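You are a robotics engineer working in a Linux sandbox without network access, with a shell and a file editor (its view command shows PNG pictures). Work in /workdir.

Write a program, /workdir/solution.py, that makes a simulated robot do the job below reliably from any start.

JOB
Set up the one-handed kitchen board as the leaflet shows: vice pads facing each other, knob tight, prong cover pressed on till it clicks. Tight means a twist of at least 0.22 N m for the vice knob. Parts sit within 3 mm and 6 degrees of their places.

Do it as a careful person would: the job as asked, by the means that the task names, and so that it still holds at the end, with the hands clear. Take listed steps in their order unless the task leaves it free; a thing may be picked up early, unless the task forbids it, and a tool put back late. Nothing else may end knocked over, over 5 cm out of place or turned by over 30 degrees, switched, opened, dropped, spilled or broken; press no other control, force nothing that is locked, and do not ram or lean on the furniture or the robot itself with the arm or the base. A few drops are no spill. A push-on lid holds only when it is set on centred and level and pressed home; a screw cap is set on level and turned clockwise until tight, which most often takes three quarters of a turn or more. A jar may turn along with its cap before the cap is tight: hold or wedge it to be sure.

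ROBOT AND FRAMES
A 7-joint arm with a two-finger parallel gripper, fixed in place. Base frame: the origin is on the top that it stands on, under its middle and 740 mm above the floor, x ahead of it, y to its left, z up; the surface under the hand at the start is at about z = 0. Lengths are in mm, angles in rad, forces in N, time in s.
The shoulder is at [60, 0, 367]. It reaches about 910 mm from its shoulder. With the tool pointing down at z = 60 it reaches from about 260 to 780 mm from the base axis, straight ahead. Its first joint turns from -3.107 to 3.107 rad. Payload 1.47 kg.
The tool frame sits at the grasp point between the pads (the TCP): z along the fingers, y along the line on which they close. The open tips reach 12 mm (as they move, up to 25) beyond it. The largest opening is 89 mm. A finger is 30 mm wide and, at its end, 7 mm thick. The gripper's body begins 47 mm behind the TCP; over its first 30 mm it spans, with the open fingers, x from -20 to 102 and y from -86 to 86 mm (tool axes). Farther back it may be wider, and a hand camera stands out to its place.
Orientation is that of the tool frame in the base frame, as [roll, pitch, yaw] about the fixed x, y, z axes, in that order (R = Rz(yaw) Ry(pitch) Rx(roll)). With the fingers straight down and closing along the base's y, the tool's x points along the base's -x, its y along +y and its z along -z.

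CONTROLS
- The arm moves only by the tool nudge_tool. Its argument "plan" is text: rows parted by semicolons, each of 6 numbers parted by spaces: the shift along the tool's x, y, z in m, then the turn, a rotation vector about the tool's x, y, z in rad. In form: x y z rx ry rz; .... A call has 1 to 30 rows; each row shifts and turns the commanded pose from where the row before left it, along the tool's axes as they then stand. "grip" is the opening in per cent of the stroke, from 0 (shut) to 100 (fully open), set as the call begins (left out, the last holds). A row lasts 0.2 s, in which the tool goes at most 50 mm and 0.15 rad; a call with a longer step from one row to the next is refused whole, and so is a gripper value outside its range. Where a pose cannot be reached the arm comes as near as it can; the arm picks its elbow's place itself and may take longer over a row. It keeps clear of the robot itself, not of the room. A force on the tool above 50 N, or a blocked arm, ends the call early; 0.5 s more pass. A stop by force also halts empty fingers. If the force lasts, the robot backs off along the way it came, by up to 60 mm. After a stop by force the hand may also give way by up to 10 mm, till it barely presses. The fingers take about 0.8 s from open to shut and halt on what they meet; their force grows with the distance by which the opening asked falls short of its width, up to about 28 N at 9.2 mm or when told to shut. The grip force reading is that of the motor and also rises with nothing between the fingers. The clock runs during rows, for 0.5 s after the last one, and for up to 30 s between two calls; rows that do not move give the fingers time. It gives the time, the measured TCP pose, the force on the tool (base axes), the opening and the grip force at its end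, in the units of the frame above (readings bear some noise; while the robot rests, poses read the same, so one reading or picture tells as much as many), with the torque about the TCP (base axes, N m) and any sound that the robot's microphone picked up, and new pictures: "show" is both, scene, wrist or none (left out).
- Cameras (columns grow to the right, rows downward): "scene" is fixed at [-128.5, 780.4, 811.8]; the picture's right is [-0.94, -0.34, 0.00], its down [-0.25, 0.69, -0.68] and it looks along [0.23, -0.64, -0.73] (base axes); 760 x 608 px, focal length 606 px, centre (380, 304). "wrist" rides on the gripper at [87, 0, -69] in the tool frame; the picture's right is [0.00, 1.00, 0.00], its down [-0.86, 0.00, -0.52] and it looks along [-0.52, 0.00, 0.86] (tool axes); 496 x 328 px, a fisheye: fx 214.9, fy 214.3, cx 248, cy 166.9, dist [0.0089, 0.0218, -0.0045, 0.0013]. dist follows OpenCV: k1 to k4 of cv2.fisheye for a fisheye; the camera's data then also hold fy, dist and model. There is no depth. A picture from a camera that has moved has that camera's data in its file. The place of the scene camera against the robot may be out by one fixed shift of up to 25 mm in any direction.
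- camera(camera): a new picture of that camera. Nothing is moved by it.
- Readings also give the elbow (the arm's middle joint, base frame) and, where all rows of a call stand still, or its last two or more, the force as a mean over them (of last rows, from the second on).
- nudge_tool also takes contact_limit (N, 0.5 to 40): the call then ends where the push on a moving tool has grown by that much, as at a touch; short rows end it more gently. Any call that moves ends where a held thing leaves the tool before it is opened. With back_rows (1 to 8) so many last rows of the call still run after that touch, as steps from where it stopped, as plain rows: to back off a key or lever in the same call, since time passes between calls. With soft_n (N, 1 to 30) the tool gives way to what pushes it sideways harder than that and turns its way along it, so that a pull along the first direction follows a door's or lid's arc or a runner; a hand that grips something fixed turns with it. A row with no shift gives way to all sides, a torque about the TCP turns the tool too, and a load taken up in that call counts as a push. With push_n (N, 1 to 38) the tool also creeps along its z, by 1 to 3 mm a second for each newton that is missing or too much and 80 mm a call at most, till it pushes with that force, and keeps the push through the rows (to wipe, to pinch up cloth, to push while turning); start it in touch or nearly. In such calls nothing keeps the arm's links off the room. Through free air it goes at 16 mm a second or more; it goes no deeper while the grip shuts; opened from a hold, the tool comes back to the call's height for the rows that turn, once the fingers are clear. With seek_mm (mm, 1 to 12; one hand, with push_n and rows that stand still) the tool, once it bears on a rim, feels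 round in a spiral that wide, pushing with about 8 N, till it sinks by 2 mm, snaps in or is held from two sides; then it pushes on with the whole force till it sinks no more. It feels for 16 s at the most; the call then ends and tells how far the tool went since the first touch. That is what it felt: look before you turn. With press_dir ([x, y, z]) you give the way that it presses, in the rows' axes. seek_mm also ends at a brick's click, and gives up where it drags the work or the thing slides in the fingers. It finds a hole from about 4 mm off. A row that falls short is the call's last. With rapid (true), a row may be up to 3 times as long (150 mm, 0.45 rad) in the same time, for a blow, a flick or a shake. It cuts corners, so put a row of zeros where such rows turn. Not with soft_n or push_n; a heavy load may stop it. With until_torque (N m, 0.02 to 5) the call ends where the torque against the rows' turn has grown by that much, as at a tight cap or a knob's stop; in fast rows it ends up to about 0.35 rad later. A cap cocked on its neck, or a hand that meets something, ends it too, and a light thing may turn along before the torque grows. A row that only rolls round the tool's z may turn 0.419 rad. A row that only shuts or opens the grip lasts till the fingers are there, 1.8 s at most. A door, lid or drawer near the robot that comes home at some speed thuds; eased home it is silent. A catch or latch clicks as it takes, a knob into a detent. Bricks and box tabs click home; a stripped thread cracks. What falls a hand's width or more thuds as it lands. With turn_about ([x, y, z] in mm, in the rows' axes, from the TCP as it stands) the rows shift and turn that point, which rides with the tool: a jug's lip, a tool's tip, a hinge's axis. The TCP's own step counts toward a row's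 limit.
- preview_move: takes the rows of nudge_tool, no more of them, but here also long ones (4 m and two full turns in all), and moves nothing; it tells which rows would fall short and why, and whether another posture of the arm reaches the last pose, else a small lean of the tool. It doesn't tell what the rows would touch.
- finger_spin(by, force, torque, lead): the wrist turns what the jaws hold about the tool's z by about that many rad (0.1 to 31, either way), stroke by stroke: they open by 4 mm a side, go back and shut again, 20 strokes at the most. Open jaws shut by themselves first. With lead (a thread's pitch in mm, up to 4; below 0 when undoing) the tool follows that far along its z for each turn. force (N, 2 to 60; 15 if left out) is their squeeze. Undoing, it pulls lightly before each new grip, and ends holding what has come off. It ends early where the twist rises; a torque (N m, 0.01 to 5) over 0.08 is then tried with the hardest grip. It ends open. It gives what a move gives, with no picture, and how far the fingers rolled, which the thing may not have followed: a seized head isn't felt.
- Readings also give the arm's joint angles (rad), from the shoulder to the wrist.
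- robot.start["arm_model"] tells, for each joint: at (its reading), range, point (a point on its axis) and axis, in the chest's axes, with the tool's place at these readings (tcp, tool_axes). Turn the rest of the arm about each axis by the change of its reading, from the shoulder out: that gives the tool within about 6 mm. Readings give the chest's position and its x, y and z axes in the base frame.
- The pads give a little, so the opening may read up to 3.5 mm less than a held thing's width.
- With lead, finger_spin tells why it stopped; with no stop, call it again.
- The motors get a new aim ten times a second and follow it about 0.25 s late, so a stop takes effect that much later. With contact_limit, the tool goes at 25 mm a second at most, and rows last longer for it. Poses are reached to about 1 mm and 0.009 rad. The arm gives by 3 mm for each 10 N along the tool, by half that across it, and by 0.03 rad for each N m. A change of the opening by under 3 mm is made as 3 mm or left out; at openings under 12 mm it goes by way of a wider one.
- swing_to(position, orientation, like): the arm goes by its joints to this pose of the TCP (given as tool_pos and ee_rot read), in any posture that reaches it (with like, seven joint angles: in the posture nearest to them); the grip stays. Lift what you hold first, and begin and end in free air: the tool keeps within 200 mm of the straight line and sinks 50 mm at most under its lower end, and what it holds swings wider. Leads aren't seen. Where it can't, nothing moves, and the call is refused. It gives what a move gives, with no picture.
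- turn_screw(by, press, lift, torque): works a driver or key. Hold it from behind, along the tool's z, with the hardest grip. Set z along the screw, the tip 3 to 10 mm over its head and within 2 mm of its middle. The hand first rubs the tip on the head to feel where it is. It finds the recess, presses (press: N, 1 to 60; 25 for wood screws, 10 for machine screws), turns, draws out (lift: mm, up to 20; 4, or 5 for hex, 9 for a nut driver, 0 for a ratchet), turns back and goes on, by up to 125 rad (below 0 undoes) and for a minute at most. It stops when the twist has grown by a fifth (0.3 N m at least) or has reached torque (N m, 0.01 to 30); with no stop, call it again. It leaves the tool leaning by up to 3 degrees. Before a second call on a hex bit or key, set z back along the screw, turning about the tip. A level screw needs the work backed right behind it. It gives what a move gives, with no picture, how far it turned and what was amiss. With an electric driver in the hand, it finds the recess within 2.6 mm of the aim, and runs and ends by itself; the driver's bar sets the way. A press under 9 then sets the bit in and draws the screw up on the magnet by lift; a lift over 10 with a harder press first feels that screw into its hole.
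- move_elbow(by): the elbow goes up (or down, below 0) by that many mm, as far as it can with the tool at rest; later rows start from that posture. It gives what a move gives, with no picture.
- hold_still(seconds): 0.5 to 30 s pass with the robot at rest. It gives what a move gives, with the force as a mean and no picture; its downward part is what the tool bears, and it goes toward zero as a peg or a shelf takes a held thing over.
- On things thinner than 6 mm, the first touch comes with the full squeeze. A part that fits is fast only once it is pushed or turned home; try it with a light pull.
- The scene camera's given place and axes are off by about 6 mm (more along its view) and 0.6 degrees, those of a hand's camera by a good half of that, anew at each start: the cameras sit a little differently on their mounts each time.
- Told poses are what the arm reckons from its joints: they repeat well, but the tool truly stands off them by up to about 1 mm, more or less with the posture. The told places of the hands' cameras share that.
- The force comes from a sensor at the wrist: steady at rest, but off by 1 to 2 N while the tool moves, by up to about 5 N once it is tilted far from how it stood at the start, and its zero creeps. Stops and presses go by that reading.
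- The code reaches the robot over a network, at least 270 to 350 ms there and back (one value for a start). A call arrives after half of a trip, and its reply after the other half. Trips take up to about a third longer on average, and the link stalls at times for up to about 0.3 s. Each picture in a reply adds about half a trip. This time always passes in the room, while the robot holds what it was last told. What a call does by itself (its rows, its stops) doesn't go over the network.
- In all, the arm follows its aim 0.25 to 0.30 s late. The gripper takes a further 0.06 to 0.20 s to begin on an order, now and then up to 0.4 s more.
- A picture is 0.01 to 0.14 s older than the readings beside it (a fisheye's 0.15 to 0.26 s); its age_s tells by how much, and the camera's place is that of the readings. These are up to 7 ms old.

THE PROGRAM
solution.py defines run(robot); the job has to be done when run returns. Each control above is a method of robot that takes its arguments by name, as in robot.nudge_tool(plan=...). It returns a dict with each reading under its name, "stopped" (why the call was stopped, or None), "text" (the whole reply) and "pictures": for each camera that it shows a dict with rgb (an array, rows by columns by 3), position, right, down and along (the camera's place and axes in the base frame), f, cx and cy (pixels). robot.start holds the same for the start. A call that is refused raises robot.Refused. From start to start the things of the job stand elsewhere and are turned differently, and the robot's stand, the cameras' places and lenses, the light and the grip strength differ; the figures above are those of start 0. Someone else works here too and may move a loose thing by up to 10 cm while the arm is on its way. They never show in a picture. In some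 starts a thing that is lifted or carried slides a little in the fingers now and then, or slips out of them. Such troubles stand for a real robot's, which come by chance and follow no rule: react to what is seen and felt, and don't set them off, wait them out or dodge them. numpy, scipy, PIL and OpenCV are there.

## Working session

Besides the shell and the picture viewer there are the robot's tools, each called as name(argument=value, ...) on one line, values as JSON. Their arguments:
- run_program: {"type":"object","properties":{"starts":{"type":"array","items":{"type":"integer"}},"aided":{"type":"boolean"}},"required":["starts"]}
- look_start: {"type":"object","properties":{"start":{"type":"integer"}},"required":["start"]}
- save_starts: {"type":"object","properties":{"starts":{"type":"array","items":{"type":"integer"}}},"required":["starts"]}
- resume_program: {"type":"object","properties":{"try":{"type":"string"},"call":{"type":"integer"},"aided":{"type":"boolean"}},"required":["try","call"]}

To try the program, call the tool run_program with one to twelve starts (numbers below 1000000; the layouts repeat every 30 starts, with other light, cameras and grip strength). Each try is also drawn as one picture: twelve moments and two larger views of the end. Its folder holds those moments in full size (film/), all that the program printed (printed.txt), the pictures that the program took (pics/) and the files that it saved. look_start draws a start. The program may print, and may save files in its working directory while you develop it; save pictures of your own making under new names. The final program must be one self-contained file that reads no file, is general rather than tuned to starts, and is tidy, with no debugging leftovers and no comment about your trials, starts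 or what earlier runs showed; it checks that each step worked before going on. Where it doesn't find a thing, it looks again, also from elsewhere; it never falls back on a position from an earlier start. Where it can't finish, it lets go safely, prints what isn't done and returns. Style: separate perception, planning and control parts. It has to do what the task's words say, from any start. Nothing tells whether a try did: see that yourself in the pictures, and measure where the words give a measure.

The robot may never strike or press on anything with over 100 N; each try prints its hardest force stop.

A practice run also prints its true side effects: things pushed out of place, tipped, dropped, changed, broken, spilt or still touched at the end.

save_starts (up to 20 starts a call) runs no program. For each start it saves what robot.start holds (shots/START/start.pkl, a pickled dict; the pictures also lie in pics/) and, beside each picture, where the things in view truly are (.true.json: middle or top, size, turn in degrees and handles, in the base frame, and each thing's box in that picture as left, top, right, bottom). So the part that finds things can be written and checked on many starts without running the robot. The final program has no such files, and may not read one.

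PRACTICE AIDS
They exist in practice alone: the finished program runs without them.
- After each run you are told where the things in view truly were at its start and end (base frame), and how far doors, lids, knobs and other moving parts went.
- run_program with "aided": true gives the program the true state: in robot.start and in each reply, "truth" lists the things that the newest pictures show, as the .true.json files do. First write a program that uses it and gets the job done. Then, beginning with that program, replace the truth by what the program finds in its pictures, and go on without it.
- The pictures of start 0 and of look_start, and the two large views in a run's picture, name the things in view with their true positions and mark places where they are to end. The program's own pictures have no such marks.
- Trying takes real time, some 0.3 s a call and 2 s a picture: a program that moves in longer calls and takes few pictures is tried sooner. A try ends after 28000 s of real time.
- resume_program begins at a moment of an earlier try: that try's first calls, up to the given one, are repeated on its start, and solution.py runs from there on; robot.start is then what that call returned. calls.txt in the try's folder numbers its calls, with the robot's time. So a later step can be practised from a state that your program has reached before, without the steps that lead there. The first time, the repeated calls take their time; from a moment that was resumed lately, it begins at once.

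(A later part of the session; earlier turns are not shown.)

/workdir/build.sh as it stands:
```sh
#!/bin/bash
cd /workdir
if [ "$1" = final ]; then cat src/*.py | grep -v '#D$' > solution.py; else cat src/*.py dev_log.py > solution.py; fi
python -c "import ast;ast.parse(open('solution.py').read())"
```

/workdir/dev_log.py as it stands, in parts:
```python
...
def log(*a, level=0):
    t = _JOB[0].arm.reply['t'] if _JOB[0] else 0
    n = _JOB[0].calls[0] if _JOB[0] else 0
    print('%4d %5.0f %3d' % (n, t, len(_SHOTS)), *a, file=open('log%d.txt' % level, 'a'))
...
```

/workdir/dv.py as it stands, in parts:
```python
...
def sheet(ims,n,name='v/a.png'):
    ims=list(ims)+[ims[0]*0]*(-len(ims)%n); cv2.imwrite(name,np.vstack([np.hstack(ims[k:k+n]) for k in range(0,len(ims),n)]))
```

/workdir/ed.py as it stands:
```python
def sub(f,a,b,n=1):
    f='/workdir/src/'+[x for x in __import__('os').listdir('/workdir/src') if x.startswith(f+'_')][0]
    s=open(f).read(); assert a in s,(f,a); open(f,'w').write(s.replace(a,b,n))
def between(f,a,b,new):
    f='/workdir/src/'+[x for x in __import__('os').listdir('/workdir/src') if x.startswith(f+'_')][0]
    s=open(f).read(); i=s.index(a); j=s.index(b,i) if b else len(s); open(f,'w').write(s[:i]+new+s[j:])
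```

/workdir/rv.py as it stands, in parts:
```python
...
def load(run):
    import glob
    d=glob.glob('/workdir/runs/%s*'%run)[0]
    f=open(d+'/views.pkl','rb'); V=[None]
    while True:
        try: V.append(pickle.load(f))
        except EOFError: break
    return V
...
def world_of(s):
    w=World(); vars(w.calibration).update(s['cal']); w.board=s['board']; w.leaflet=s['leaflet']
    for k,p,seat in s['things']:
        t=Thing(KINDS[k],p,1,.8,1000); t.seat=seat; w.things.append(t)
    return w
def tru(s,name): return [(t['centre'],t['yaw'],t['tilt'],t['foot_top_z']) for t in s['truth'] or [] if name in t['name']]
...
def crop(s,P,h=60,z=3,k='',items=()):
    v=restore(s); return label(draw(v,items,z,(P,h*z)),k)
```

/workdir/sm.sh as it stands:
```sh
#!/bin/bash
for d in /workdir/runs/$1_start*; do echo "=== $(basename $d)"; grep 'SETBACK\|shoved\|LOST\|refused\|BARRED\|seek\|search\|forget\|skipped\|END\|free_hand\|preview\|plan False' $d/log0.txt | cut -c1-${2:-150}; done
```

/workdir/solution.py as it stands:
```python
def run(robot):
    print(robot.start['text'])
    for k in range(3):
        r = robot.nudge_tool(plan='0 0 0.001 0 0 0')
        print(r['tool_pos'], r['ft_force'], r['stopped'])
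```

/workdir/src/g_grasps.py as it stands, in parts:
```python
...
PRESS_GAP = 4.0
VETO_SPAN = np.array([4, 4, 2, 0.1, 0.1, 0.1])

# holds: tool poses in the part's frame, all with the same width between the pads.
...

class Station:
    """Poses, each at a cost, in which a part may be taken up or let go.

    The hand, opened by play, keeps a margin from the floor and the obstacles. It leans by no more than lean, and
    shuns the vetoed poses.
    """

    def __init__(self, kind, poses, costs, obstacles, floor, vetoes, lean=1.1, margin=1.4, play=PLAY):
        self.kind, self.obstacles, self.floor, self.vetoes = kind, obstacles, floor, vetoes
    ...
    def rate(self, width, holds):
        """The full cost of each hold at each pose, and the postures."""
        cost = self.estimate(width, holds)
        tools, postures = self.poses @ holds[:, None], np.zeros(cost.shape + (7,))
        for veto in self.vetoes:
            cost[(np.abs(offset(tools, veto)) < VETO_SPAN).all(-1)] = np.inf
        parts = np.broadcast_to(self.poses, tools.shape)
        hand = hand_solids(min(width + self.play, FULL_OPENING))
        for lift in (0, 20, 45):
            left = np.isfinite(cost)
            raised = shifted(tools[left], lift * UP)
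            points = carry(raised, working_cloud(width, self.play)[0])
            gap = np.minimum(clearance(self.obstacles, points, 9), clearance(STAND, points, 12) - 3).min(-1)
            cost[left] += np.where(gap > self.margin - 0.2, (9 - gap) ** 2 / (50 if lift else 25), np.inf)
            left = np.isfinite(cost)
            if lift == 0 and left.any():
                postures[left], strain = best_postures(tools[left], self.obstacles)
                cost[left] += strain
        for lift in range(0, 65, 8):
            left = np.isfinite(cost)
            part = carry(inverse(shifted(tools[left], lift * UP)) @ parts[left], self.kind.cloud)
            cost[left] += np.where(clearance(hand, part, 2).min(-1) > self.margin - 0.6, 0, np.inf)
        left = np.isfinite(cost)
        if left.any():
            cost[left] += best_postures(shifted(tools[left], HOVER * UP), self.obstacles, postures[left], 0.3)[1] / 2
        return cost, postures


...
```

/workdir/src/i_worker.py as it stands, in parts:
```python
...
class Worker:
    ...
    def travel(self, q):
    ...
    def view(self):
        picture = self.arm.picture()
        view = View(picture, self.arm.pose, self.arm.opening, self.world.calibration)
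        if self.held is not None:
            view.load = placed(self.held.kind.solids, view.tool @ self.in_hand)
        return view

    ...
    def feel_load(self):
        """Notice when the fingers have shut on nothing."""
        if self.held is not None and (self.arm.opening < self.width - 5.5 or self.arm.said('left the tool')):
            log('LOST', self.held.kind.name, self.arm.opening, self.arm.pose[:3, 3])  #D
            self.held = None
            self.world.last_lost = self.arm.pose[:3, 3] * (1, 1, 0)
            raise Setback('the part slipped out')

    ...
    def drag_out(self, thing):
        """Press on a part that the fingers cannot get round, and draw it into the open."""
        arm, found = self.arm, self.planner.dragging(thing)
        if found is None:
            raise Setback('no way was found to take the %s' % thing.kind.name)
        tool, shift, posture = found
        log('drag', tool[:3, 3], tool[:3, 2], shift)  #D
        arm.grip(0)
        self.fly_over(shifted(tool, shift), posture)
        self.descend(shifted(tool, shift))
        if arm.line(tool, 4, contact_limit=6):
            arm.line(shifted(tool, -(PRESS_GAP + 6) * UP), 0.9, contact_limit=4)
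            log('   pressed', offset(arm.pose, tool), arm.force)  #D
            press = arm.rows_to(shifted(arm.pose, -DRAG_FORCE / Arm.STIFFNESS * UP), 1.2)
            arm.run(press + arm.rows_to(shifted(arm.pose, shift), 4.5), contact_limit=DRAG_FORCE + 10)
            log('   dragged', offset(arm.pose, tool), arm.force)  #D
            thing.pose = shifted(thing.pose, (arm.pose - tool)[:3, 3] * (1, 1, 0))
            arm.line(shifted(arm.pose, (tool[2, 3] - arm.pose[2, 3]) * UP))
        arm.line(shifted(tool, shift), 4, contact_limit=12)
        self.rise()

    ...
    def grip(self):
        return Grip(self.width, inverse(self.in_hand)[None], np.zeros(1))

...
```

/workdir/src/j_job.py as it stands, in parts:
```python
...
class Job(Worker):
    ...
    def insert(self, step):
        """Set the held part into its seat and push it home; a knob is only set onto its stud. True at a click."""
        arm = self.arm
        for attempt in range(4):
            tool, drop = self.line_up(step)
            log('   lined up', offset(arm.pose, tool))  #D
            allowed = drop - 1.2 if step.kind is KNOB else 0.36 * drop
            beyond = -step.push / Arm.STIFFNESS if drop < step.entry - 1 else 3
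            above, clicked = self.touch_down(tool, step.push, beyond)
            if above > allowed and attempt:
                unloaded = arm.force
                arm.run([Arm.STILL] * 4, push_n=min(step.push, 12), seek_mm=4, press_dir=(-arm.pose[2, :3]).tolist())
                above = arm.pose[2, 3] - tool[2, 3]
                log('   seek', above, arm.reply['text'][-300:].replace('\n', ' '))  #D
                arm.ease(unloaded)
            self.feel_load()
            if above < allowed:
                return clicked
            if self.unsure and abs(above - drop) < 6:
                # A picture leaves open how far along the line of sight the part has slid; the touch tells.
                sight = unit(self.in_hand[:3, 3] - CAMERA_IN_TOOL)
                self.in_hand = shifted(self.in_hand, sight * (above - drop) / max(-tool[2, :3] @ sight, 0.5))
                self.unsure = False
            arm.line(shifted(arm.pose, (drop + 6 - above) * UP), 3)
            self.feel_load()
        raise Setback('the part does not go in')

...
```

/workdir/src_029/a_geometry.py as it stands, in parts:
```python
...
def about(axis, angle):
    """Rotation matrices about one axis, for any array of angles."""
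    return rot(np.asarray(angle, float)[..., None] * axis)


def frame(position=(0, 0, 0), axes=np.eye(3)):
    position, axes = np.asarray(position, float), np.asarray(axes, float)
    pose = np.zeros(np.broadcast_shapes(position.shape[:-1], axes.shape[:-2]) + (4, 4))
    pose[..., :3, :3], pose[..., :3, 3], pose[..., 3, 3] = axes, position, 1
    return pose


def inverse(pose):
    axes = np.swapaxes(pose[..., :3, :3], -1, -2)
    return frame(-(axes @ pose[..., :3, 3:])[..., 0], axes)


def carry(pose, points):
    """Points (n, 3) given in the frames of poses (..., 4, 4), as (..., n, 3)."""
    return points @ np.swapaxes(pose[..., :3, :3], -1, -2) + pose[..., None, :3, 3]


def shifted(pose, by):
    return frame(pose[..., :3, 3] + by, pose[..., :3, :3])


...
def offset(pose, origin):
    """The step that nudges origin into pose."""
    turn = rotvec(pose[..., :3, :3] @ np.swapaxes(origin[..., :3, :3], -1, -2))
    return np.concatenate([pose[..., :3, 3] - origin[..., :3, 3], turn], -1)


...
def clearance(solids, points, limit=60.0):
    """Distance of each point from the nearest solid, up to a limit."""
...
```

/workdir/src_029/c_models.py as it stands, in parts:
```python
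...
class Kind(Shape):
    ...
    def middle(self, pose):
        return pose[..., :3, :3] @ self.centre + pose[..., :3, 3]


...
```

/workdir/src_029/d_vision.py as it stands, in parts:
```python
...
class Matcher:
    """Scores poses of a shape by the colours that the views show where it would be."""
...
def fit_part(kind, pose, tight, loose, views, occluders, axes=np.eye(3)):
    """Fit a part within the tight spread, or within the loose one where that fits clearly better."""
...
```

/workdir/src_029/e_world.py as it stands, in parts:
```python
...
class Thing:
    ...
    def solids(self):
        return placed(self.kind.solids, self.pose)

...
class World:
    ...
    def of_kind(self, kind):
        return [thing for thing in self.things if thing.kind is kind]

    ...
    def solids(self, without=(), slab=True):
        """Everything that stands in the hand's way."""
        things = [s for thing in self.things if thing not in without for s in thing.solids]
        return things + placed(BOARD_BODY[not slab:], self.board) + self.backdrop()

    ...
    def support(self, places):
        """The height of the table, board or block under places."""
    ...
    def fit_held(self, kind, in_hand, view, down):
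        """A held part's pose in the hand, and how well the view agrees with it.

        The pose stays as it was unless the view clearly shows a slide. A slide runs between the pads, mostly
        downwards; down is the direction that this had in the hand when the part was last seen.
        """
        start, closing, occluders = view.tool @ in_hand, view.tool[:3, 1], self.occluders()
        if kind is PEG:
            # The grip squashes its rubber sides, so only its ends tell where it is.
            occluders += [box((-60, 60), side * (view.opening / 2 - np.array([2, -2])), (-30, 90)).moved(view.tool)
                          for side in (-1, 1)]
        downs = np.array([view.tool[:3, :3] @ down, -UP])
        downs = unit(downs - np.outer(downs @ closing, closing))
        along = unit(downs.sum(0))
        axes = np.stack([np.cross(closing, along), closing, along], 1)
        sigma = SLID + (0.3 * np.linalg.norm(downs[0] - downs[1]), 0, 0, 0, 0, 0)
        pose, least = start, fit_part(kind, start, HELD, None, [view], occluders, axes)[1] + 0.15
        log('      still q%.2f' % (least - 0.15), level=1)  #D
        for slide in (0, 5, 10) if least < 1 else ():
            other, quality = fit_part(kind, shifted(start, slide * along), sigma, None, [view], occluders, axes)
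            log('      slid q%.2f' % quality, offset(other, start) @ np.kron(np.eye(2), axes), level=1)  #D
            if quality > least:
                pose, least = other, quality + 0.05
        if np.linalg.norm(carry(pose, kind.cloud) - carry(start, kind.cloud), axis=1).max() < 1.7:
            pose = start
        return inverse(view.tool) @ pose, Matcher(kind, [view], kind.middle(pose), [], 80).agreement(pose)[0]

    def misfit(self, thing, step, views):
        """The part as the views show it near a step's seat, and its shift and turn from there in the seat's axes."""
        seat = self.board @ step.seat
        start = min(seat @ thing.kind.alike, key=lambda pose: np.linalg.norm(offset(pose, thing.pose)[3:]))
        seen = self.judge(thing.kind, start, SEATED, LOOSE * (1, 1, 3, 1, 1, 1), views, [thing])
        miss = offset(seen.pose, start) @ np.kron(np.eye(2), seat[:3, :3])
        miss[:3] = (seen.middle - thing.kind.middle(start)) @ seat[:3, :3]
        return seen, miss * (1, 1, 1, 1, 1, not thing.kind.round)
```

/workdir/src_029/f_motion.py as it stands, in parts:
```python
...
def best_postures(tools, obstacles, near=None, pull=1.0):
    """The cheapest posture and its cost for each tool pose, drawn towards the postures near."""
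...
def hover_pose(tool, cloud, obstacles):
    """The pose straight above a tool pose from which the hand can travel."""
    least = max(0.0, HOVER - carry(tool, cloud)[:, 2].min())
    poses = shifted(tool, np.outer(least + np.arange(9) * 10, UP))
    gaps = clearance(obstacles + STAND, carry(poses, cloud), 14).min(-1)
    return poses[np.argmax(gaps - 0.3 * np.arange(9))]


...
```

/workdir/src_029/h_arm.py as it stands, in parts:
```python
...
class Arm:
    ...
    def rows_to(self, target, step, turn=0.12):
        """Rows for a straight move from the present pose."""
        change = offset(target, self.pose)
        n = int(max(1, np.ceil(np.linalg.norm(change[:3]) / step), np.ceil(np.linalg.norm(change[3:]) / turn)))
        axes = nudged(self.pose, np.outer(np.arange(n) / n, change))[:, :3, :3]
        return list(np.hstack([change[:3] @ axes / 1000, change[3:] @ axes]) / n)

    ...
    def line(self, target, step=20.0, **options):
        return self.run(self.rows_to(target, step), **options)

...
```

resume_program(try="031_start40", call=173)

```text
start 40: the program ran to its end; ended at 390 s after 3 calls; force stops 0; side effects: ob short is still touched; picture: runs/032_start40/film.png
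truly, at the start (base frame, mm): long bread guard middle [375.0, 287.0, 17.0], turned 102.0 degrees; short bread guard middle [46.0, 247.0, 20.0], turned 9.0 degrees; prong holder middle [161.0, 451.0, 23.0], turned 77.0 degrees; fixed vice jaw middle [69.0, 430.0, 10.0], turned -164.0 degrees; sliding vice jaw middle [328.0, -204.0, 17.0], turned -90.0 degrees; jar peg middle [423.0, -171.0, 27.0], turned 9.0 degrees; jar peg middle [300.0, -329.0, 27.0], turned -133.0 degrees; jar peg middle [430.0, -246.0, 27.0], turned -52.0 degrees; prong cover middle [326.0, 505.0, 19.0], turned 121.0 degrees; vice knob middle [200.0, -374.0, 14.0], turned 122.0 degrees; leaflet middle [569.0, 40.0, 133.0], turned -90.0 degrees; one-handed kitchen board middle [290.0, 40.0, 26.0], turned -90.0 degrees; parts block middle [215.0, -245.0, 10.0], turned -90.0 degrees
truly, at the end (base frame, mm): long bread guard middle [375.0, 287.0, 17.0], turned 102.0 degrees; short bread guard middle [196.0, 223.0, 16.0], turned 8.0 degrees; prong holder middle [161.0, 451.0, 23.0], turned 77.0 degrees; fixed vice jaw middle [69.0, 430.0, 10.0], turned -164.0 degrees; jar peg middle [423.0, -171.0, 27.0], turned 9.0 degrees; jar peg middle [430.0, -246.0, 27.0], turned -52.0 degrees; prong cover middle [326.0, 505.0, 19.0], turned 121.0 degrees; parts block middle [147.0, 303.0, 10.0], turned -83.0 degrees; one-handed kitchen board middle [299.0, 41.0, 26.0], turned -93.0 degrees; leaflet middle [569.0, 40.0, 133.0], turned -90.0 degrees
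t: 386.9
tool_pos: [172.4, 219.8, 57.3]
ee_rot: [-3.14, -0.007, -1.995]
ft_force: [0.0, 0.0, 0.4]
moment: [0.01, 0.02, 0.01]
grip_width: 0.0
gripper_force: 22.1
joint angles: [1.312, 0.175, -0.042, 2.964, 0.583, 0.012, 2.683]
elbow: [88.0, 98.0, 647.1]
joints allow a turn about the tool's z of: [0.873, -0.175]
chest position: [-0.0, 0.2, 366.9]
chest axes: [[1.0, 0.0, 0.0], [0.0, 1.0, 0.0], [0.0, 0.0, 1.0]]
[172.4, 219.8, 57.3] [0.1, 0.0, 0.5] None
[172.4, 219.8, 57.3] [0.1, 0.0, 0.4] None
[172.4, 219.8, 57.3] [0.1, 0.0, 0.6] None
```

```bash
cd /workdir && python - <<'E'
from ed import *
between('i',"        if arm.line(tool, 4, contact_limit=6):","        arm.line(shifted(tool, shift), 4, contact_limit=12)",'''        unloaded = arm.force
        if arm.line(tool, 4, contact_limit=6):
            arm.line(shifted(tool, -(PRESS_GAP + 6) * UP), 0.9, contact_limit=4)
            log('   pressed', offset(arm.pose, tool), arm.force)  #D
            press = arm.rows_to(shifted(arm.pose, -DRAG_FORCE / Arm.STIFFNESS * UP), 1.2)
            arm.run(press + arm.rows_to(shifted(arm.pose, shift), 4.5), contact_limit=DRAG_FORCE + 10)
            log('   dragged', offset(arm.pose, tool), arm.force)  #D
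        if arm.force[2] - unloaded[2] > DRAG_FORCE / 3:
            thing.pose = shifted(thing.pose, (arm.pose - tool)[:3, 3] * (1, 1, 0))
        else:
            self.planner.vetoes.append(tool)
        arm.line(shifted(arm.pose, (tool[2, 3] - arm.pose[2, 3]) * UP))
''')
sub('g','''            for veto in self.vetoes:
                total[(np.abs(offset(poses[:, 7], veto)) < VETO_SPAN).all(-1)] = np.inf
''','''            total[vetoed(poses, self.vetoes).any(1)] = np.inf
''')
sub('g','''        for veto in self.vetoes:
            cost[(np.abs(offset(tools, veto)) < VETO_SPAN).all(-1)] = np.inf
''','''        cost[vetoed(tools, self.vetoes)] = np.inf
''')
sub('g',"VETO_SPAN = np.array([4, 4, 2, 0.1, 0.1, 0.1])\n","")
sub('g','''class Station:''','''def vetoed(tools, vetoes):
    """Which tool poses are like one that has already failed."""
    hits = np.zeros(tools.shape[:-2], bool)
    for veto in vetoes:
        hits |= (np.abs(offset(tools, veto)) < (4, 4, 2, 0.1, 0.1, 0.1)).all(-1)
    return hits


class Station:''')
between('e','        pose, least = start, fit_part(kind, start, HELD',"    def misfit(",'''        pose, quality = start, fit_part(kind, start, HELD, None, [view], occluders, axes)[1]
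        least = quality + 0.15
        log('      still q%.2f' % quality, level=1)  #D
        for slide in (0, 5, 10) if least < 1 else ():
            other, fit = fit_part(kind, shifted(start, slide * along), sigma, None, [view], occluders, axes)
            log('      slid q%.2f' % fit, offset(other, start) @ np.kron(np.eye(2), axes), level=1)  #D
            if fit > least:
                pose, quality, least = other, fit, fit + 0.05
        if np.linalg.norm(carry(pose, kind.cloud) - carry(start, kind.cloud), axis=1).max() < 1.7:
            pose = start
        agreement = Matcher(kind, [view], kind.middle(pose), [], 80).agreement(pose)[0]
        return inverse(view.tool) @ pose, max(agreement, quality - 0.65)

''')
sub('e',"A held part's pose in the hand, and how well the view agrees with it.","A held part's pose in the hand, and how well the view agrees with it (below 0: not at all).")
E
grep -h "still q" runs/02[89]*/log1.txt | awk '{print $NF}' | sort | awk '{a[NR]=$0} END{for(p=1;p<=40;p+=3) print p"%", a[int(NR*p/100)+1]}' | tr '\n' ' '; echo; grep -h "in hand" runs/02[89]*/log0.txt | awk '{print $6}' | sort | head -20 | tr '\n' ' '
```

```text
1% q0.05 4% q0.16 7% q0.21 10% q0.28 13% q0.35 16% q0.41 19% q0.47 22% q0.50 25% q0.56 28% q0.60 31% q0.62 34% q0.64 37% q0.65 40% q0.68 
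a0.00 a0.00 a0.00 a0.00 a0.05 a0.05 a0.10 a0.12 a0.12 a0.13 a0.14 a0.15 a0.17 a0.21 a0.21 a0.22 a0.22 a0.22 a0.23 a0.23 
```

```bash
cd /workdir && cat > dev_drop.py <<'E'


_dropped = set()
_insert = Job.insert
def _drop_first(self, step):
    key = [k for k, s in enumerate(STEPS) if s is step][0]
    if key in _dropped:
        return _insert(self, step)
    _dropped.add(key)
    w, arm = self.world, self.arm
    rng = np.random.default_rng(int(abs(w.board[0, 3] * 977 + w.board[1, 3] * 131)) + key)
    here, seat = (arm.pose @ self.in_hand)[:3, 3], (w.board @ step.seat)[:3, 3]
    on_board = rng.random() < 0.35
    for n in range(400):
        place = (here + rng.uniform(0.2, 1.0) * (seat - here) + rng.normal(size=3) * 25) * (1, 1, 0)
        gap = min(clearance(w.solids(), place + 10 * UP), clearance(STAND, place + 80 * UP))
        if not (w.support(place) > 25 if on_board and n < 200 else -5 < gap < 25):
            continue
        axes = about(UP, rng.uniform(-1, 1)) @ arm.pose[:3, :3]
        tool = frame(place + 40 * UP - axes @ self.held.kind.middle(self.in_hand), axes)
        tool = hover_pose(tool, self.cloud, self.obstacles)
        q, cost = best_postures(tool[None], self.obstacles, arm.joints, 0.1)
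        if np.isfinite(cost[0]) and clearance(self.obstacles + STAND, carry(tool, self.cloud)).min() > 13:
            self.travel(q[0])
            log('TESTDROP', self.held.kind.name, place.round(), round(float(gap)))
            arm.grip(self.width + 12)
            arm.grip(0)
            self.feel_load()
    return _insert(self, step)
Job.insert = _drop_first
E
./build.sh; cat dev_drop.py >> solution.py; sed -i "s/LOST\\\\|/LOST\\\\|TESTDROP\\\\|drag\\\\|/" sm.sh; cat sm.sh
```

```text
#!/bin/bash
for d in /workdir/runs/$1_start*; do echo "=== $(basename $d)"; grep 'SETBACK\|shoved\|LOST\|TESTDROP\|drag\|refused\|BARRED\|seek\|search\|forget\|skipped\|END\|free_hand\|preview\|plan False' $d/log0.txt | cut -c1-${2:-150}; done
```

run_program(starts=[0,2,5,6,10,11], aided=true)

```text
start 0: the program ran to its end; ended at 3097 s after 1579 calls; force stops 0; side effects: none; picture: runs/033_start0/film.png
truly, at the start (base frame, mm): long bread guard middle [17.0, 284.0, 17.0], turned -58.0 degrees; short bread guard middle [77.0, 408.0, 17.0], turned -53.0 degrees; prong holder middle [219.0, 472.0, 23.0], turned -157.0 degrees; fixed vice jaw middle [427.0, 376.0, 10.0], turned 93.0 degrees; sliding vice jaw middle [282.0, -291.0, 17.0], turned 80.0 degrees; jar peg middle [318.0, -382.0, 27.0], turned -17.0 degrees; jar peg middle [5.0, -276.0, 27.0], turned -101.0 degrees; jar peg middle [309.0, -176.0, 27.0], turned 95.0 degrees; prong cover middle [129.0, 540.0, 19.0], turned 157.0 degrees; vice knob middle [367.0, -194.0, 14.0], turned 4.0 degrees; parts block middle [215.0, 340.0, 10.0], turned -90.0 degrees; one-handed kitchen board middle [240.0, 40.0, 26.0], turned -90.0 degrees; leaflet middle [503.0, 92.0, 133.0], turned -91.0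 degrees
truly, at the end (base frame, mm): long bread guard middle [179.0, 209.0, 6.0], turned 60.0 degrees; short bread guard middle [264.0, 207.0, 32.0], turned -11.0 degrees; fixed vice jaw middle [307.0, -111.0, 39.0], turned 168.0 degrees; sliding vice jaw middle [327.0, -10.0, 45.0], turned -102.0 degrees; jar peg middle [261.0, 1.0, 41.0], turned 86.0 degrees; jar peg middle [183.0, 17.0, 41.0], turned 27.0 degrees; jar peg middle [209.0, -59.0, 41.0], turned -173.0 degrees; prong cover middle [350.0, 129.0, 48.0], turned 82.0 degrees; vice knob middle [332.0, 14.0, 53.0], turned 101.0 degrees; one-handed kitchen board middle [277.0, 46.0, 26.0], turned -101.0 degrees; leaflet middle [508.0, 90.0, 133.0], turned -92.0 degrees; parts block middle [165.0, -245.0, 10.0], turned -90.0 degrees; parts block middle [215.0, 340.0, 10.0], turned -90.0 degrees
Not done: long bread guard (no way was found to take the long bread guard).

start 2: the program ran to its end; ended at 6680 s after 3559 calls; force stops 0; side effects: none; picture: runs/033_start2/film.png
truly, at the start (base frame, mm): long bread guard middle [379.0, 5.0, 20.0], turned 32.0 degrees; short bread guard middle [261.0, 164.0, 17.0], turned 37.0 degrees; prong holder middle [252.0, 235.0, 23.0], turned 85.0 degrees; fixed vice jaw middle [101.0, -168.0, 10.0], turned 168.0 degrees; sliding vice jaw middle [304.0, -561.0, 17.0], turned 140.0 degrees; jar peg middle [175.0, -552.0, 11.0], turned -109.0 degrees; jar peg middle [197.0, -793.0, 27.0], turned -55.0 degrees; jar peg middle [126.0, -695.0, 27.0], turned 117.0 degrees; prong cover middle [515.0, 107.0, 19.0], turned 57.0 degrees; vice knob middle [434.0, -554.0, 14.0], turned 88.0 degrees; leaflet middle [542.0, -287.0, 133.0],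 turned -88.0 degrees; one-handed kitchen board middle [290.0, -310.0, 26.0], turned -90.0 degrees; parts block middle [262.0, 40.0, 10.0], turned -96.0 degrees
truly, at the end (base frame, mm): long bread guard middle [197.0, -225.0, 32.0], turned -90.0 degrees; short bread guard middle [246.0, -155.0, 32.0], turned 0.0 degrees; prong holder middle [347.0, -217.0, 39.0], turned 86.0 degrees; fixed vice jaw middle [307.0, -465.0, 38.0], turned -86.0 degrees; sliding vice jaw middle [350.0, -353.0, 45.0], turned -90.0 degrees; jar peg middle [283.0, -357.0, 41.0], turned 45.0 degrees; jar peg middle [243.0, -426.0, 41.0], turned -45.0 degrees; jar peg middle [203.0, -357.0, 41.0], turned 27.0 degrees; prong cover middle [515.0, 107.0, 19.0], turned 57.0 degrees; vice knob middle [424.0, -379.0, 14.0], turned -65.0 degrees; one-handed kitchen board middle [290.0, -310.0, 26.0], turned -90.0 degrees; parts block middle [106.0, -566.0, 10.0], turned -108.0 degrees; leaflet middle [542.0, -287.0, 133.0], turned -88.0 degrees
Not done: prong holder (the part slipped out).
Not done: prong cover (it is not in its place).
Not done: fixed vice jaw (the fixed vice jaw was not found).
Not done: vice knob (no way was found to take the vice knob).

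start 5: the program ran to its end; ended at 6801 s after 3334 calls; force stops 0; side effects: none; picture: runs/033_start5/film.png
truly, at the start (base frame, mm): long bread guard middle [692.0, 190.0, 17.0], turned -133.0 degrees; short bread guard middle [719.0, 310.0, 17.0], turned -168.0 degrees; prong holder middle [320.0, 282.0, 23.0], turned -80.0 degrees; fixed vice jaw middle [527.0, 346.0, 10.0], turned 144.0 degrees; sliding vice jaw middle [266.0, -251.0, 17.0], turned -145.0 degrees; jar peg middle [98.0, -255.0, 27.0], turned -98.0 degrees; jar peg middle [315.0, -336.0, 27.0], turned 60.0 degrees; jar peg middle [27.0, -216.0, 27.0], turned -56.0 degrees; prong cover middle [803.0, 184.0, 19.0], turned -86.0 degrees; vice knob middle [154.0, -281.0, 14.0], turned 101.0 degrees; leaflet middle [582.0, -176.0, 133.0], turned -132.0 degrees; one-handed kitchen board middle [410.0, 0.0, 26.0], turned -135.0 degrees; parts block middle [156.0, -148.0, 10.0], turned -135.0 degrees
truly, at the end (base frame, mm): long bread guard middle [405.0, 127.0, 32.0], turned -135.0 degrees; short bread guard middle [488.0, 142.0, 32.0], turned -45.0 degrees; prong holder middle [516.0, 28.0, 39.0], turned 37.0 degrees; fixed vice jaw middle [348.0, -147.0, 39.0], turned 135.0 degrees; sliding vice jaw middle [422.0, -73.0, 45.0], turned -135.0 degrees; jar peg middle [372.0, -28.0, 41.0], turned -9.0 degrees; jar peg middle [296.0, -49.0, 41.0], turned 32.0 degrees; jar peg middle [316.0, 28.0, 41.0], turned 50.0 degrees; prong cover middle [201.0, -451.0, 19.0], turned -12.0 degrees; vice knob middle [261.0, -173.0, 14.0], turned 179.0 degrees; one-handed kitchen board middle [411.0, 0.0, 26.0], turned -135.0 degrees; leaflet middle [582.0, -176.0, 133.0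], turned -132.0 degrees; parts block middle [156.0, -148.0, 10.0], turned -135.0 degrees; parts block middle [604.0, 230.0, 10.0], turned -135.0 degrees
Not done: prong cover (the part does not go in).
Not done: vice knob (no way was found to take the vice knob).

start 6: the program ran to its end; ended at 2936 s after 1551 calls; force stops 0; side effects: none; picture: runs/033_start6/film.png
truly, at the start (base frame, mm): long bread guard middle [616.0, -425.0, 17.0], turned -56.0 degrees; short bread guard middle [689.0, -79.0, 17.0], turned -99.0 degrees; prong holder middle [734.0, -368.0, 23.0], turned 173.0 degrees; fixed vice jaw middle [826.0, -210.0, 10.0], turned 65.0 degrees; sliding vice jaw middle [4.0, -373.0, 17.0], turned -48.0 degrees; jar peg middle [-9.0, -272.0, 27.0], turned -105.0 degrees; jar peg middle [61.0, -279.0, 27.0], turned 7.0 degrees; jar peg middle [-94.0, -298.0, 27.0], turned -62.0 degrees; prong cover middle [444.0, -92.0, 19.0], turned -122.0 degrees; vice knob middle [-130.0, -239.0, 14.0], turned -57.0 degrees; parts block middle [590.0, -265.0, 10.0], turned 180.0 degrees
truly, at the end (base frame, mm): long bread guard middle [375.0, -196.0, 32.0], turned 0.0 degrees; short bread guard middle [445.0, -245.0, 32.0], turned 90.0 degrees; fixed vice jaw middle [141.0, -350.0, 39.0], turned 90.0 degrees; sliding vice jaw middle [246.0, -350.0, 45.0], turned 180.0 degrees; jar peg middle [243.0, -203.0, 41.0], turned -178.0 degrees; jar peg middle [174.0, -243.0, 41.0], turned 159.0 degrees; jar peg middle [243.0, -283.0, 41.0], turned 30.0 degrees; prong cover middle [385.0, -345.0, 48.0], turned 132.0 degrees; vice knob middle [-33.0, -221.0, 34.0], turned 118.0 degrees; one-handed kitchen board middle [290.0, -290.0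, 26.0], turned 180.0 degrees; leaflet middle [299.0, -537.0, 133.0], turned 176.0 degrees; parts block middle [5.0, -215.0, 10.0], turned -180.0 degrees; parts block middle [590.0, -265.0, 10.0], turned 180.0 degrees
Not done: vice knob (no way was found to take the vice knob).

start 10: the program ran to its end; ended at 8486 s after 4424 calls; force stops 0; side effects: none; picture: runs/033_start10/film.png
truly, at the start (base frame, mm): long bread guard middle [375.0, 287.0, 17.0], turned 102.0 degrees; short bread guard middle [46.0, 247.0, 20.0], turned 9.0 degrees; prong holder middle [161.0, 451.0, 23.0], turned 77.0 degrees; fixed vice jaw middle [69.0, 430.0, 10.0], turned -164.0 degrees; sliding vice jaw middle [328.0, -204.0, 17.0], turned -90.0 degrees; jar peg middle [423.0, -171.0, 27.0], turned 9.0 degrees; jar peg middle [300.0, -329.0, 27.0], turned -133.0 degrees; jar peg middle [430.0, -246.0, 27.0], turned -52.0 degrees; prong cover middle [326.0, 505.0, 19.0], turned 121.0 degrees; leaflet middle [569.0, 40.0, 133.0], turned -90.0 degrees; parts block middle [146.0, 303.0, 10.0], turned -83.0 degrees
truly, at the end (base frame, mm): long bread guard middle [209.0, 131.0, 32.0], turned -93.0 degrees; short bread guard middle [262.0, 199.0, 32.0], turned -3.0 degrees; prong holder middle [359.0, 134.0, 39.0], turned -96.0 degrees; fixed vice jaw middle [139.0, 181.0, 10.0], turned 0.0 degrees; sliding vice jaw middle [357.0, -5.0, 45.0], turned -93.0 degrees; jar peg middle [317.0, -96.0, 55.0], turned -8.0 degrees; jar peg middle [246.0, -72.0, 41.0], turned -121.0 degrees; jar peg middle [210.0, -2.0, 41.0], turned 35.0 degrees; prong cover middle [320.0, 484.0, 19.0], turned -4.0 degrees; vice knob middle [284.0, 1.0, 42.0], turned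 70.0 degrees; one-handed kitchen board middle [299.0, 41.0, 26.0], turned -93.0 degrees; parts block middle [215.0, -245.0, 10.0], turned -90.0 degrees; leaflet middle [569.0, 40.0, 133.0], turned -90.0 degrees
Not done: prong cover (the part does not go in).
Not done: fixed vice jaw (no way was found to take the fixed vice jaw).
Not done: vice knob (no way was found to take the vice knob).
Not done: jar peg (something is in the way).

start 11: the program ran to its end; ended at 3982 s after 2141 calls; force stops 0; side effects: none; picture: runs/033_start11/film.png
truly, at the start (base frame, mm): long bread guard middle [58.0, 284.0, 17.0], turned -89.0 degrees; short bread guard middle [330.0, 336.0, 17.0], turned -85.0 degrees; prong holder middle [478.0, 391.0, 23.0], turned -148.0 degrees; fixed vice jaw middle [65.0, 466.0, 10.0], turned -133.0 degrees; sliding vice jaw middle [337.0, -315.0, 17.0], turned -45.0 degrees; jar peg middle [225.0, -264.0, 27.0], turned -126.0 degrees; jar peg middle [15.0, -250.0, 27.0], turned -9.0 degrees; jar peg middle [225.0, -210.0, 27.0], turned 21.0 degrees; prong cover middle [386.0, 332.0, 19.0], turned 171.0 degrees; vice knob middle [389.0, -150.0, 14.0], turned 83.0 degrees; leaflet middle [519.0, 40.0, 133.0], turned -90.0 degrees; one-handed kitchen board middle [240.0, 40.0, 26.0], turned -90.0 degrees; parts block middle [215.0, 340.0, 10.0], turned -90.0 degrees
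truly, at the end (base frame, mm): long bread guard middle [202.0, 148.0, 32.0], turned -101.0 degrees; short bread guard middle [263.0, 207.0, 32.0], turned 169.0 degrees; prong holder middle [462.0, 486.0, 23.0], turned 180.0 degrees; fixed vice jaw middle [307.0, -111.0, 39.0], turned 169.0 degrees; sliding vice jaw middle [327.0, -7.0, 45.0], turned -101.0 degrees; jar peg middle [208.0, -58.0, 41.0], turned -176.0 degrees; jar peg middle [261.0, 2.0, 41.0], turned 124.0 degrees; jar peg middle [183.0, 17.0, 41.0], turned 100.0 degrees; prong cover middle [386.0, 332.0, 19.0], turned 171.0 degrees; vice knob middle [401.0, -158.0, 18.0], turned 0.0 degrees; one-handed kitchen board middle [277.0, 47.0, 26.0], turned -101.0 degrees; leaflet middle [519.0, 40.0, 133.0], turned -90.0 degrees; parts block middle [165.0, -245.0, 10.0], turned -90.0 degrees; parts block middle [215.0, 340.0, 10.0], turned -90.0 degrees
Not done: prong holder (the arm did not get where it was sent).
Not done: prong cover (it is not in its place).
Not done: vice knob (the fingers did not close on the part).
```

```bash
cd /workdir; cat > sm2.py <<'E'
import sys,glob,re,collections
for d in sorted(glob.glob('/workdir/runs/%s_start*'%sys.argv[1])):
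    print('===',d.split('/')[-1]); cur=None; blocks=[]
    for l in open(d+'/log0.txt'):
        t=l[15:].strip(); f=l.split()
        if t.startswith('==== '):
            if t!=cur or 'done' in blocks[-1]: blocks.append(collections.Counter()); blocks[-1].name=t[10:]+' v'+f[2]+' c'+f[0]; cur=t
            blocks[-1]['n']+=1
        elif not blocks: continue
        elif t.startswith('SETBACK'): blocks[-1][t[8:40]]+=1
        elif t.startswith('TESTDROP'): blocks[-1].name+=' DROP v'+f[2]+' '+t[t.index('['):]
        elif t.startswith('drag '): blocks[-1]['drag']+=1
        elif t.startswith('plan False'): blocks[-1]['stop']+=1
        elif t.startswith('search'): blocks[-1]['search']+=1
    for b in blocks:
        if b['n']>int(sys.argv[2]): print('  ',b.name,dict(b))
E
python sm2.py 033 0
```

```text
=== 033_start0
   short bread guard v19 c49 DROP v27 [232. 217.   0.] -10 {'n': 3, 'the part slipped out': 1, 'search': 1, 'stop': 1}
   long bread guard v43 c199 DROP v47 [106. 215.   0.] 5 {'n': 20, 'the part slipped out': 1, 'search': 1, 'no way was found to take the lon': 19}
   prong holder v106 c384 DROP v110 [359. 222.   0.] 18 {'n': 2, 'the part slipped out': 1, 'search': 1}
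   prong cover v120 c462 DROP v124 [293. 228.   0.] 12 {'n': 3, 'the part slipped out': 1, 'search': 1, 'stop': 1}
   fixed vice jaw v147 c593 DROP v158 [ 291. -202.    0.] 20 {'n': 3, 'stop': 1, 'the part slipped out': 1, 'search': 1}
   sliding vice jaw v168 c707 DROP v172 [ 237. -117.    0.] -2 {'n': 2, 'the part slipped out': 1, 'search': 2}
   vice knob v184 c790 DROP v188 [ 383. -114.    0.] 23 {'n': 2, 'the part slipped out': 1, 'search': 4}
   jar peg v208 c959 DROP v212 [ 241. -138.    0.] 17 DROP v231 [270.   3.   0.] -10 DROP v277 [240. -56.  -0.] -10 {'n': 17, 'the part slipped out': 3, 'stop': 2, 'drag': 9, 'search': 1}
    v288 c1460 {'n': 1}
=== 033_start10
   short bread guard v19 c50 DROP v25 [184. 222.   0.] 13 {'n': 4, 'the part slipped out': 1, 'search': 1, 'stop': 2}
   long bread guard v47 c210 DROP v51 [289. 227.   0.] 16 {'n': 3, 'the part slipped out': 1, 'search': 1, 'stop': 1}
   prong holder v70 c339 DROP v74 [288. 234.   0.] 23 {'n': 2, 'the part slipped out': 1, 'search': 1}
   prong cover v84 c411 DROP v88 [377. 222.   0.] 14 {'n': 20, 'the part slipped out': 1, 'search': 1, 'the part does not go in': 18, 'the part is no longer where it w': 1}
   fixed vice jaw v409 c2378 DROP v413 [199. 173.   0.] -3 {'n': 20, 'the part slipped out': 1, 'search': 1, 'drag': 11, 'no way was found to take the fix': 8}
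   sliding vice jaw v475 c2790 DROP v479 [ 380. -154.    0.] 21 {'n': 2, 'the part slipped out': 1, 'search': 1}
   vice knob v489 c2861 DROP v493 [338.  -2.   0.] -10 {'n': 20, 'the part slipped out': 1, 'search': 1, 'the fingers did not close on the': 1, 'no way was found to take the vic': 18}
   jar peg v610 c3206 DROP v614 [ 228. -122.    0.] -4 DROP v626 [ 372. -129.    0.] -3 DROP v766 [317. -95.   0.] -11 {'n': 24, 'the part slipped out': 3, 'something is in the way': 19}
    v774 c4081 {'n': 1}
=== 033_start11
   short bread guard v19 c51 DROP v27 [285. 204.   0.] -11 {'n': 2, 'the part slipped out': 1, 'search': 1}
   long bread guard v38 c175 DROP v42 [158. 171.  -0.] 18 {'n': 5, 'the part slipped out': 1, 'search': 1, 'drag': 2, 'stop': 1}
   prong holder v68 c348 DROP v72 [334. 146.   0.] -11 {'n': 20, 'the part slipped out': 1, 'search': 1, 'no way was found to take the pro': 1, 'stop': 17, 'the part does not go in': 1, 'the arm did not get where it was': 16}
   fixed vice jaw v146 c737 DROP v150 [330. -14.  -0.] -9 {'n': 16, 'the part slipped out': 1, 'search': 1, 'the part is no longer where it w': 14}
   sliding vice jaw v220 c1040 DROP v224 [328. -88.   0.] -9 {'n': 2, 'the part slipped out': 1, 'search': 1}
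   vice knob v234 c1109 DROP v238 [365. -67.   0.] 0 {'n': 20, 'the part slipped out': 1, 'search': 1, 'the fingers did not close on the': 18, 'drag': 1}
   jar peg v372 c1723 DROP v376 [  31. -155.    0.] 15 DROP v388 [ 238. -116.    0.] -3 DROP v400 [ 278. -126.    0.] -1 {'n': 6, 'the part slipped out': 3, 'search': 1}
    v410 c1919 {'n': 1}
=== 033_start2
   short bread guard v43 c116 DROP v47 [ 262. -128.    0.] 11 {'n': 7, 'the part slipped out': 1, 'search': 1, 'stop': 5, 'the arm cannot go down there': 1, 'the arm did not get where it was': 2}
   long bread guard v78 c307 DROP v82 [ 288. -142.    0.] -3 {'n': 3, 'the part slipped out': 1, 'search': 1, 'stop': 1}
   prong holder v100 c424 DROP v104 [322. -50.   0.] 12 {'n': 20, 'the part slipped out': 6, 'search': 7, 'the part does not go in': 3, 'stop': 1, 'the board has moved': 2}
   fixed vice jaw v294 c1531 DROP v310 [ 313. -486.    0.] 6 {'n': 20, 'drag': 1, 'stop': 1, 'the part slipped out': 1, 'search': 153, 'the fixed vice jaw was not found': 17}
   sliding vice jaw v616 c2439 DROP v620 [ 305. -457.    0.] -10 {'n': 2, 'the part slipped out': 1, 'search': 1}
   vice knob v630 c2512 DROP v634 [ 420. -460.    0.] 21 {'n': 20, 'the part slipped out': 1, 'search': 5, 'no way was found to take the vic': 18, 'drag': 1}
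   jar peg v764 c2998 DROP v768 [ 199. -590.    0.] 24 DROP v780 [ 261. -481.    0.] 2 DROP v804 [ 235. -479.    0.] -1 {'n': 9, 'the part slipped out': 3, 'the part sits badly in the finge': 1, 'drag': 1, 'search': 1, 'stop': 1}
    v821 c3322 {'n': 1}
=== 033_start5
   short bread guard v19 c49 DROP v23 [506. 111.   0.] -10 {'n': 3, 'the part slipped out': 1, 'search': 1, 'stop': 1}
   long bread guard v39 c152 DROP v43 [617. 134.   0.] 2 {'n': 3, 'the part slipped out': 1, 'search': 1, 'stop': 1}
   prong holder v59 c270 DROP v63 [449. 175.   0.] -10 {'n': 2, 'the part slipped out': 1, 'search': 1}
   prong cover v73 c345 DROP v87 [646. 140.   0.] 19 {'n': 20, 'the fingers did not close on the': 1, 'the part slipped out': 1, 'search': 1, 'the part does not go in': 17, 'the part cannot be fitted as it ': 1}
   fixed vice jaw v383 c2330 DROP v393 [381. 125.   0.] -1 {'n': 3, 'stop': 1, 'the part slipped out': 1, 'search': 1}
   sliding vice jaw v403 c2441 DROP v407 [ 355. -177.    0.] -5 {'n': 2, 'the part slipped out': 1, 'search': 1}
   vice knob v417 c2510 DROP v421 [ 330. -159.    0.] -1 {'n': 20, 'the part slipped out': 1, 'search': 1, 'the fingers did not close on the': 1, 'no way was found to take the vic': 18}
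   jar peg v538 c2884 DROP v542 [372. -78.   0.] -10 DROP v542 [293. -89.   0.] -10 DROP v554 [ 218. -140.    0.] 14 DROP v569 [273. -58.   0.] -10 {'n': 6, 'the part slipped out': 3, 'search': 1}
    v579 c3090 {'n': 1}
=== 033_start6
   short bread guard v19 c47 DROP v23 [ 440. -180.    0.] 0 {'n': 3, 'the part slipped out': 1, 'search': 1, 'stop': 1}
   long bread guard v42 c178 DROP v46 [ 512. -313.    0.] 7 {'n': 3, 'the part slipped out': 1, 'search': 1, 'stop': 1}
   prong holder v62 c285 DROP v66 [ 461. -362.    0.] 0 {'n': 4, 'the part slipped out': 1, 'search': 1, 'stop': 2}
   prong cover v88 c438 DROP v92 [ 428. -184.    0.] -4 {'n': 3, 'the part slipped out': 1, 'search': 1, 'stop': 1}
   fixed vice jaw v114 c569 DROP v124 [  75. -368.    0.] 19 {'n': 3, 'stop': 1, 'the part slipped out': 1, 'search': 1}
   sliding vice jaw v134 c680 DROP v138 [ 151. -339.    0.] -10 {'n': 2, 'the part slipped out': 1, 'search': 2}
   vice knob v150 c761 DROP v154 [ -16. -258.    0.] 5 {'n': 20, 'the part slipped out': 1, 'search': 2, 'no way was found to take the vic': 19}
   jar peg v275 c1161 DROP v279 [ 201. -238.    0.] -10 DROP v297 [ 149. -290.    0.] -10 DROP v315 [ 184. -236.   -0.] -10 {'n': 8, 'the part slipped out': 3, 'stop': 2, 'search': 1}
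    v325 c1440 {'n': 1}
```

```bash
cd /workdir && cat > q.py <<'E'
from rv import *
def lv(run):
    f='/workdir/v/%s.pkl'%run
    return load(run)
cases=[('033_start10',KNOB,(499,500,501)),('033_start11',KNOB,(243,244,245)),('033_start2',KNOB,(655,656,657)),('033_start5',KNOB,(430,431,432)),('033_start6',KNOB,(162,163,164)),('033_start10',COVER,(93,94,95)),('033_start5',COVER,(92,93,94))]
ims=[]; C={}
for run,K,ks in cases:
    V=C.setdefault(run,None) or load(run); C[run]=V
    w=world_of(V[ks[-1]+1]); t=w.of_kind(K)[0]
    print(run,K.name,t.middle,t.pose[2,:3],tru(V[ks[0]],K.name))
    ims+=[crop(V[k],t.middle,50,2,'%s %d'%(run[9:],k),[t.solids]) for k in ks]
sheet(ims,6)
E
OMP_NUM_THREADS=1 python q.py
```

```text
033_start10 vice knob [300.312  -3.78   46.333] [-0.  0.  1.] [([304.0, -3.0, 46.0], 91.0, 90, [25.0, 67.0])]
033_start11 vice knob [ 382.5   -104.529   18.34 ] [0. 0. 1.] [([385.0, -103.0, 18.0], 18.0, 90, [-7.0, 43.0])]Traceback (most recent call last):
  File "/workdir/q.py", line 9, in <module>
    w=world_of(V[ks[-1]+1]); t=w.of_kind(K)[0]
                               ~~~~~~~~~~~~^^^
IndexError: list index out of range
```

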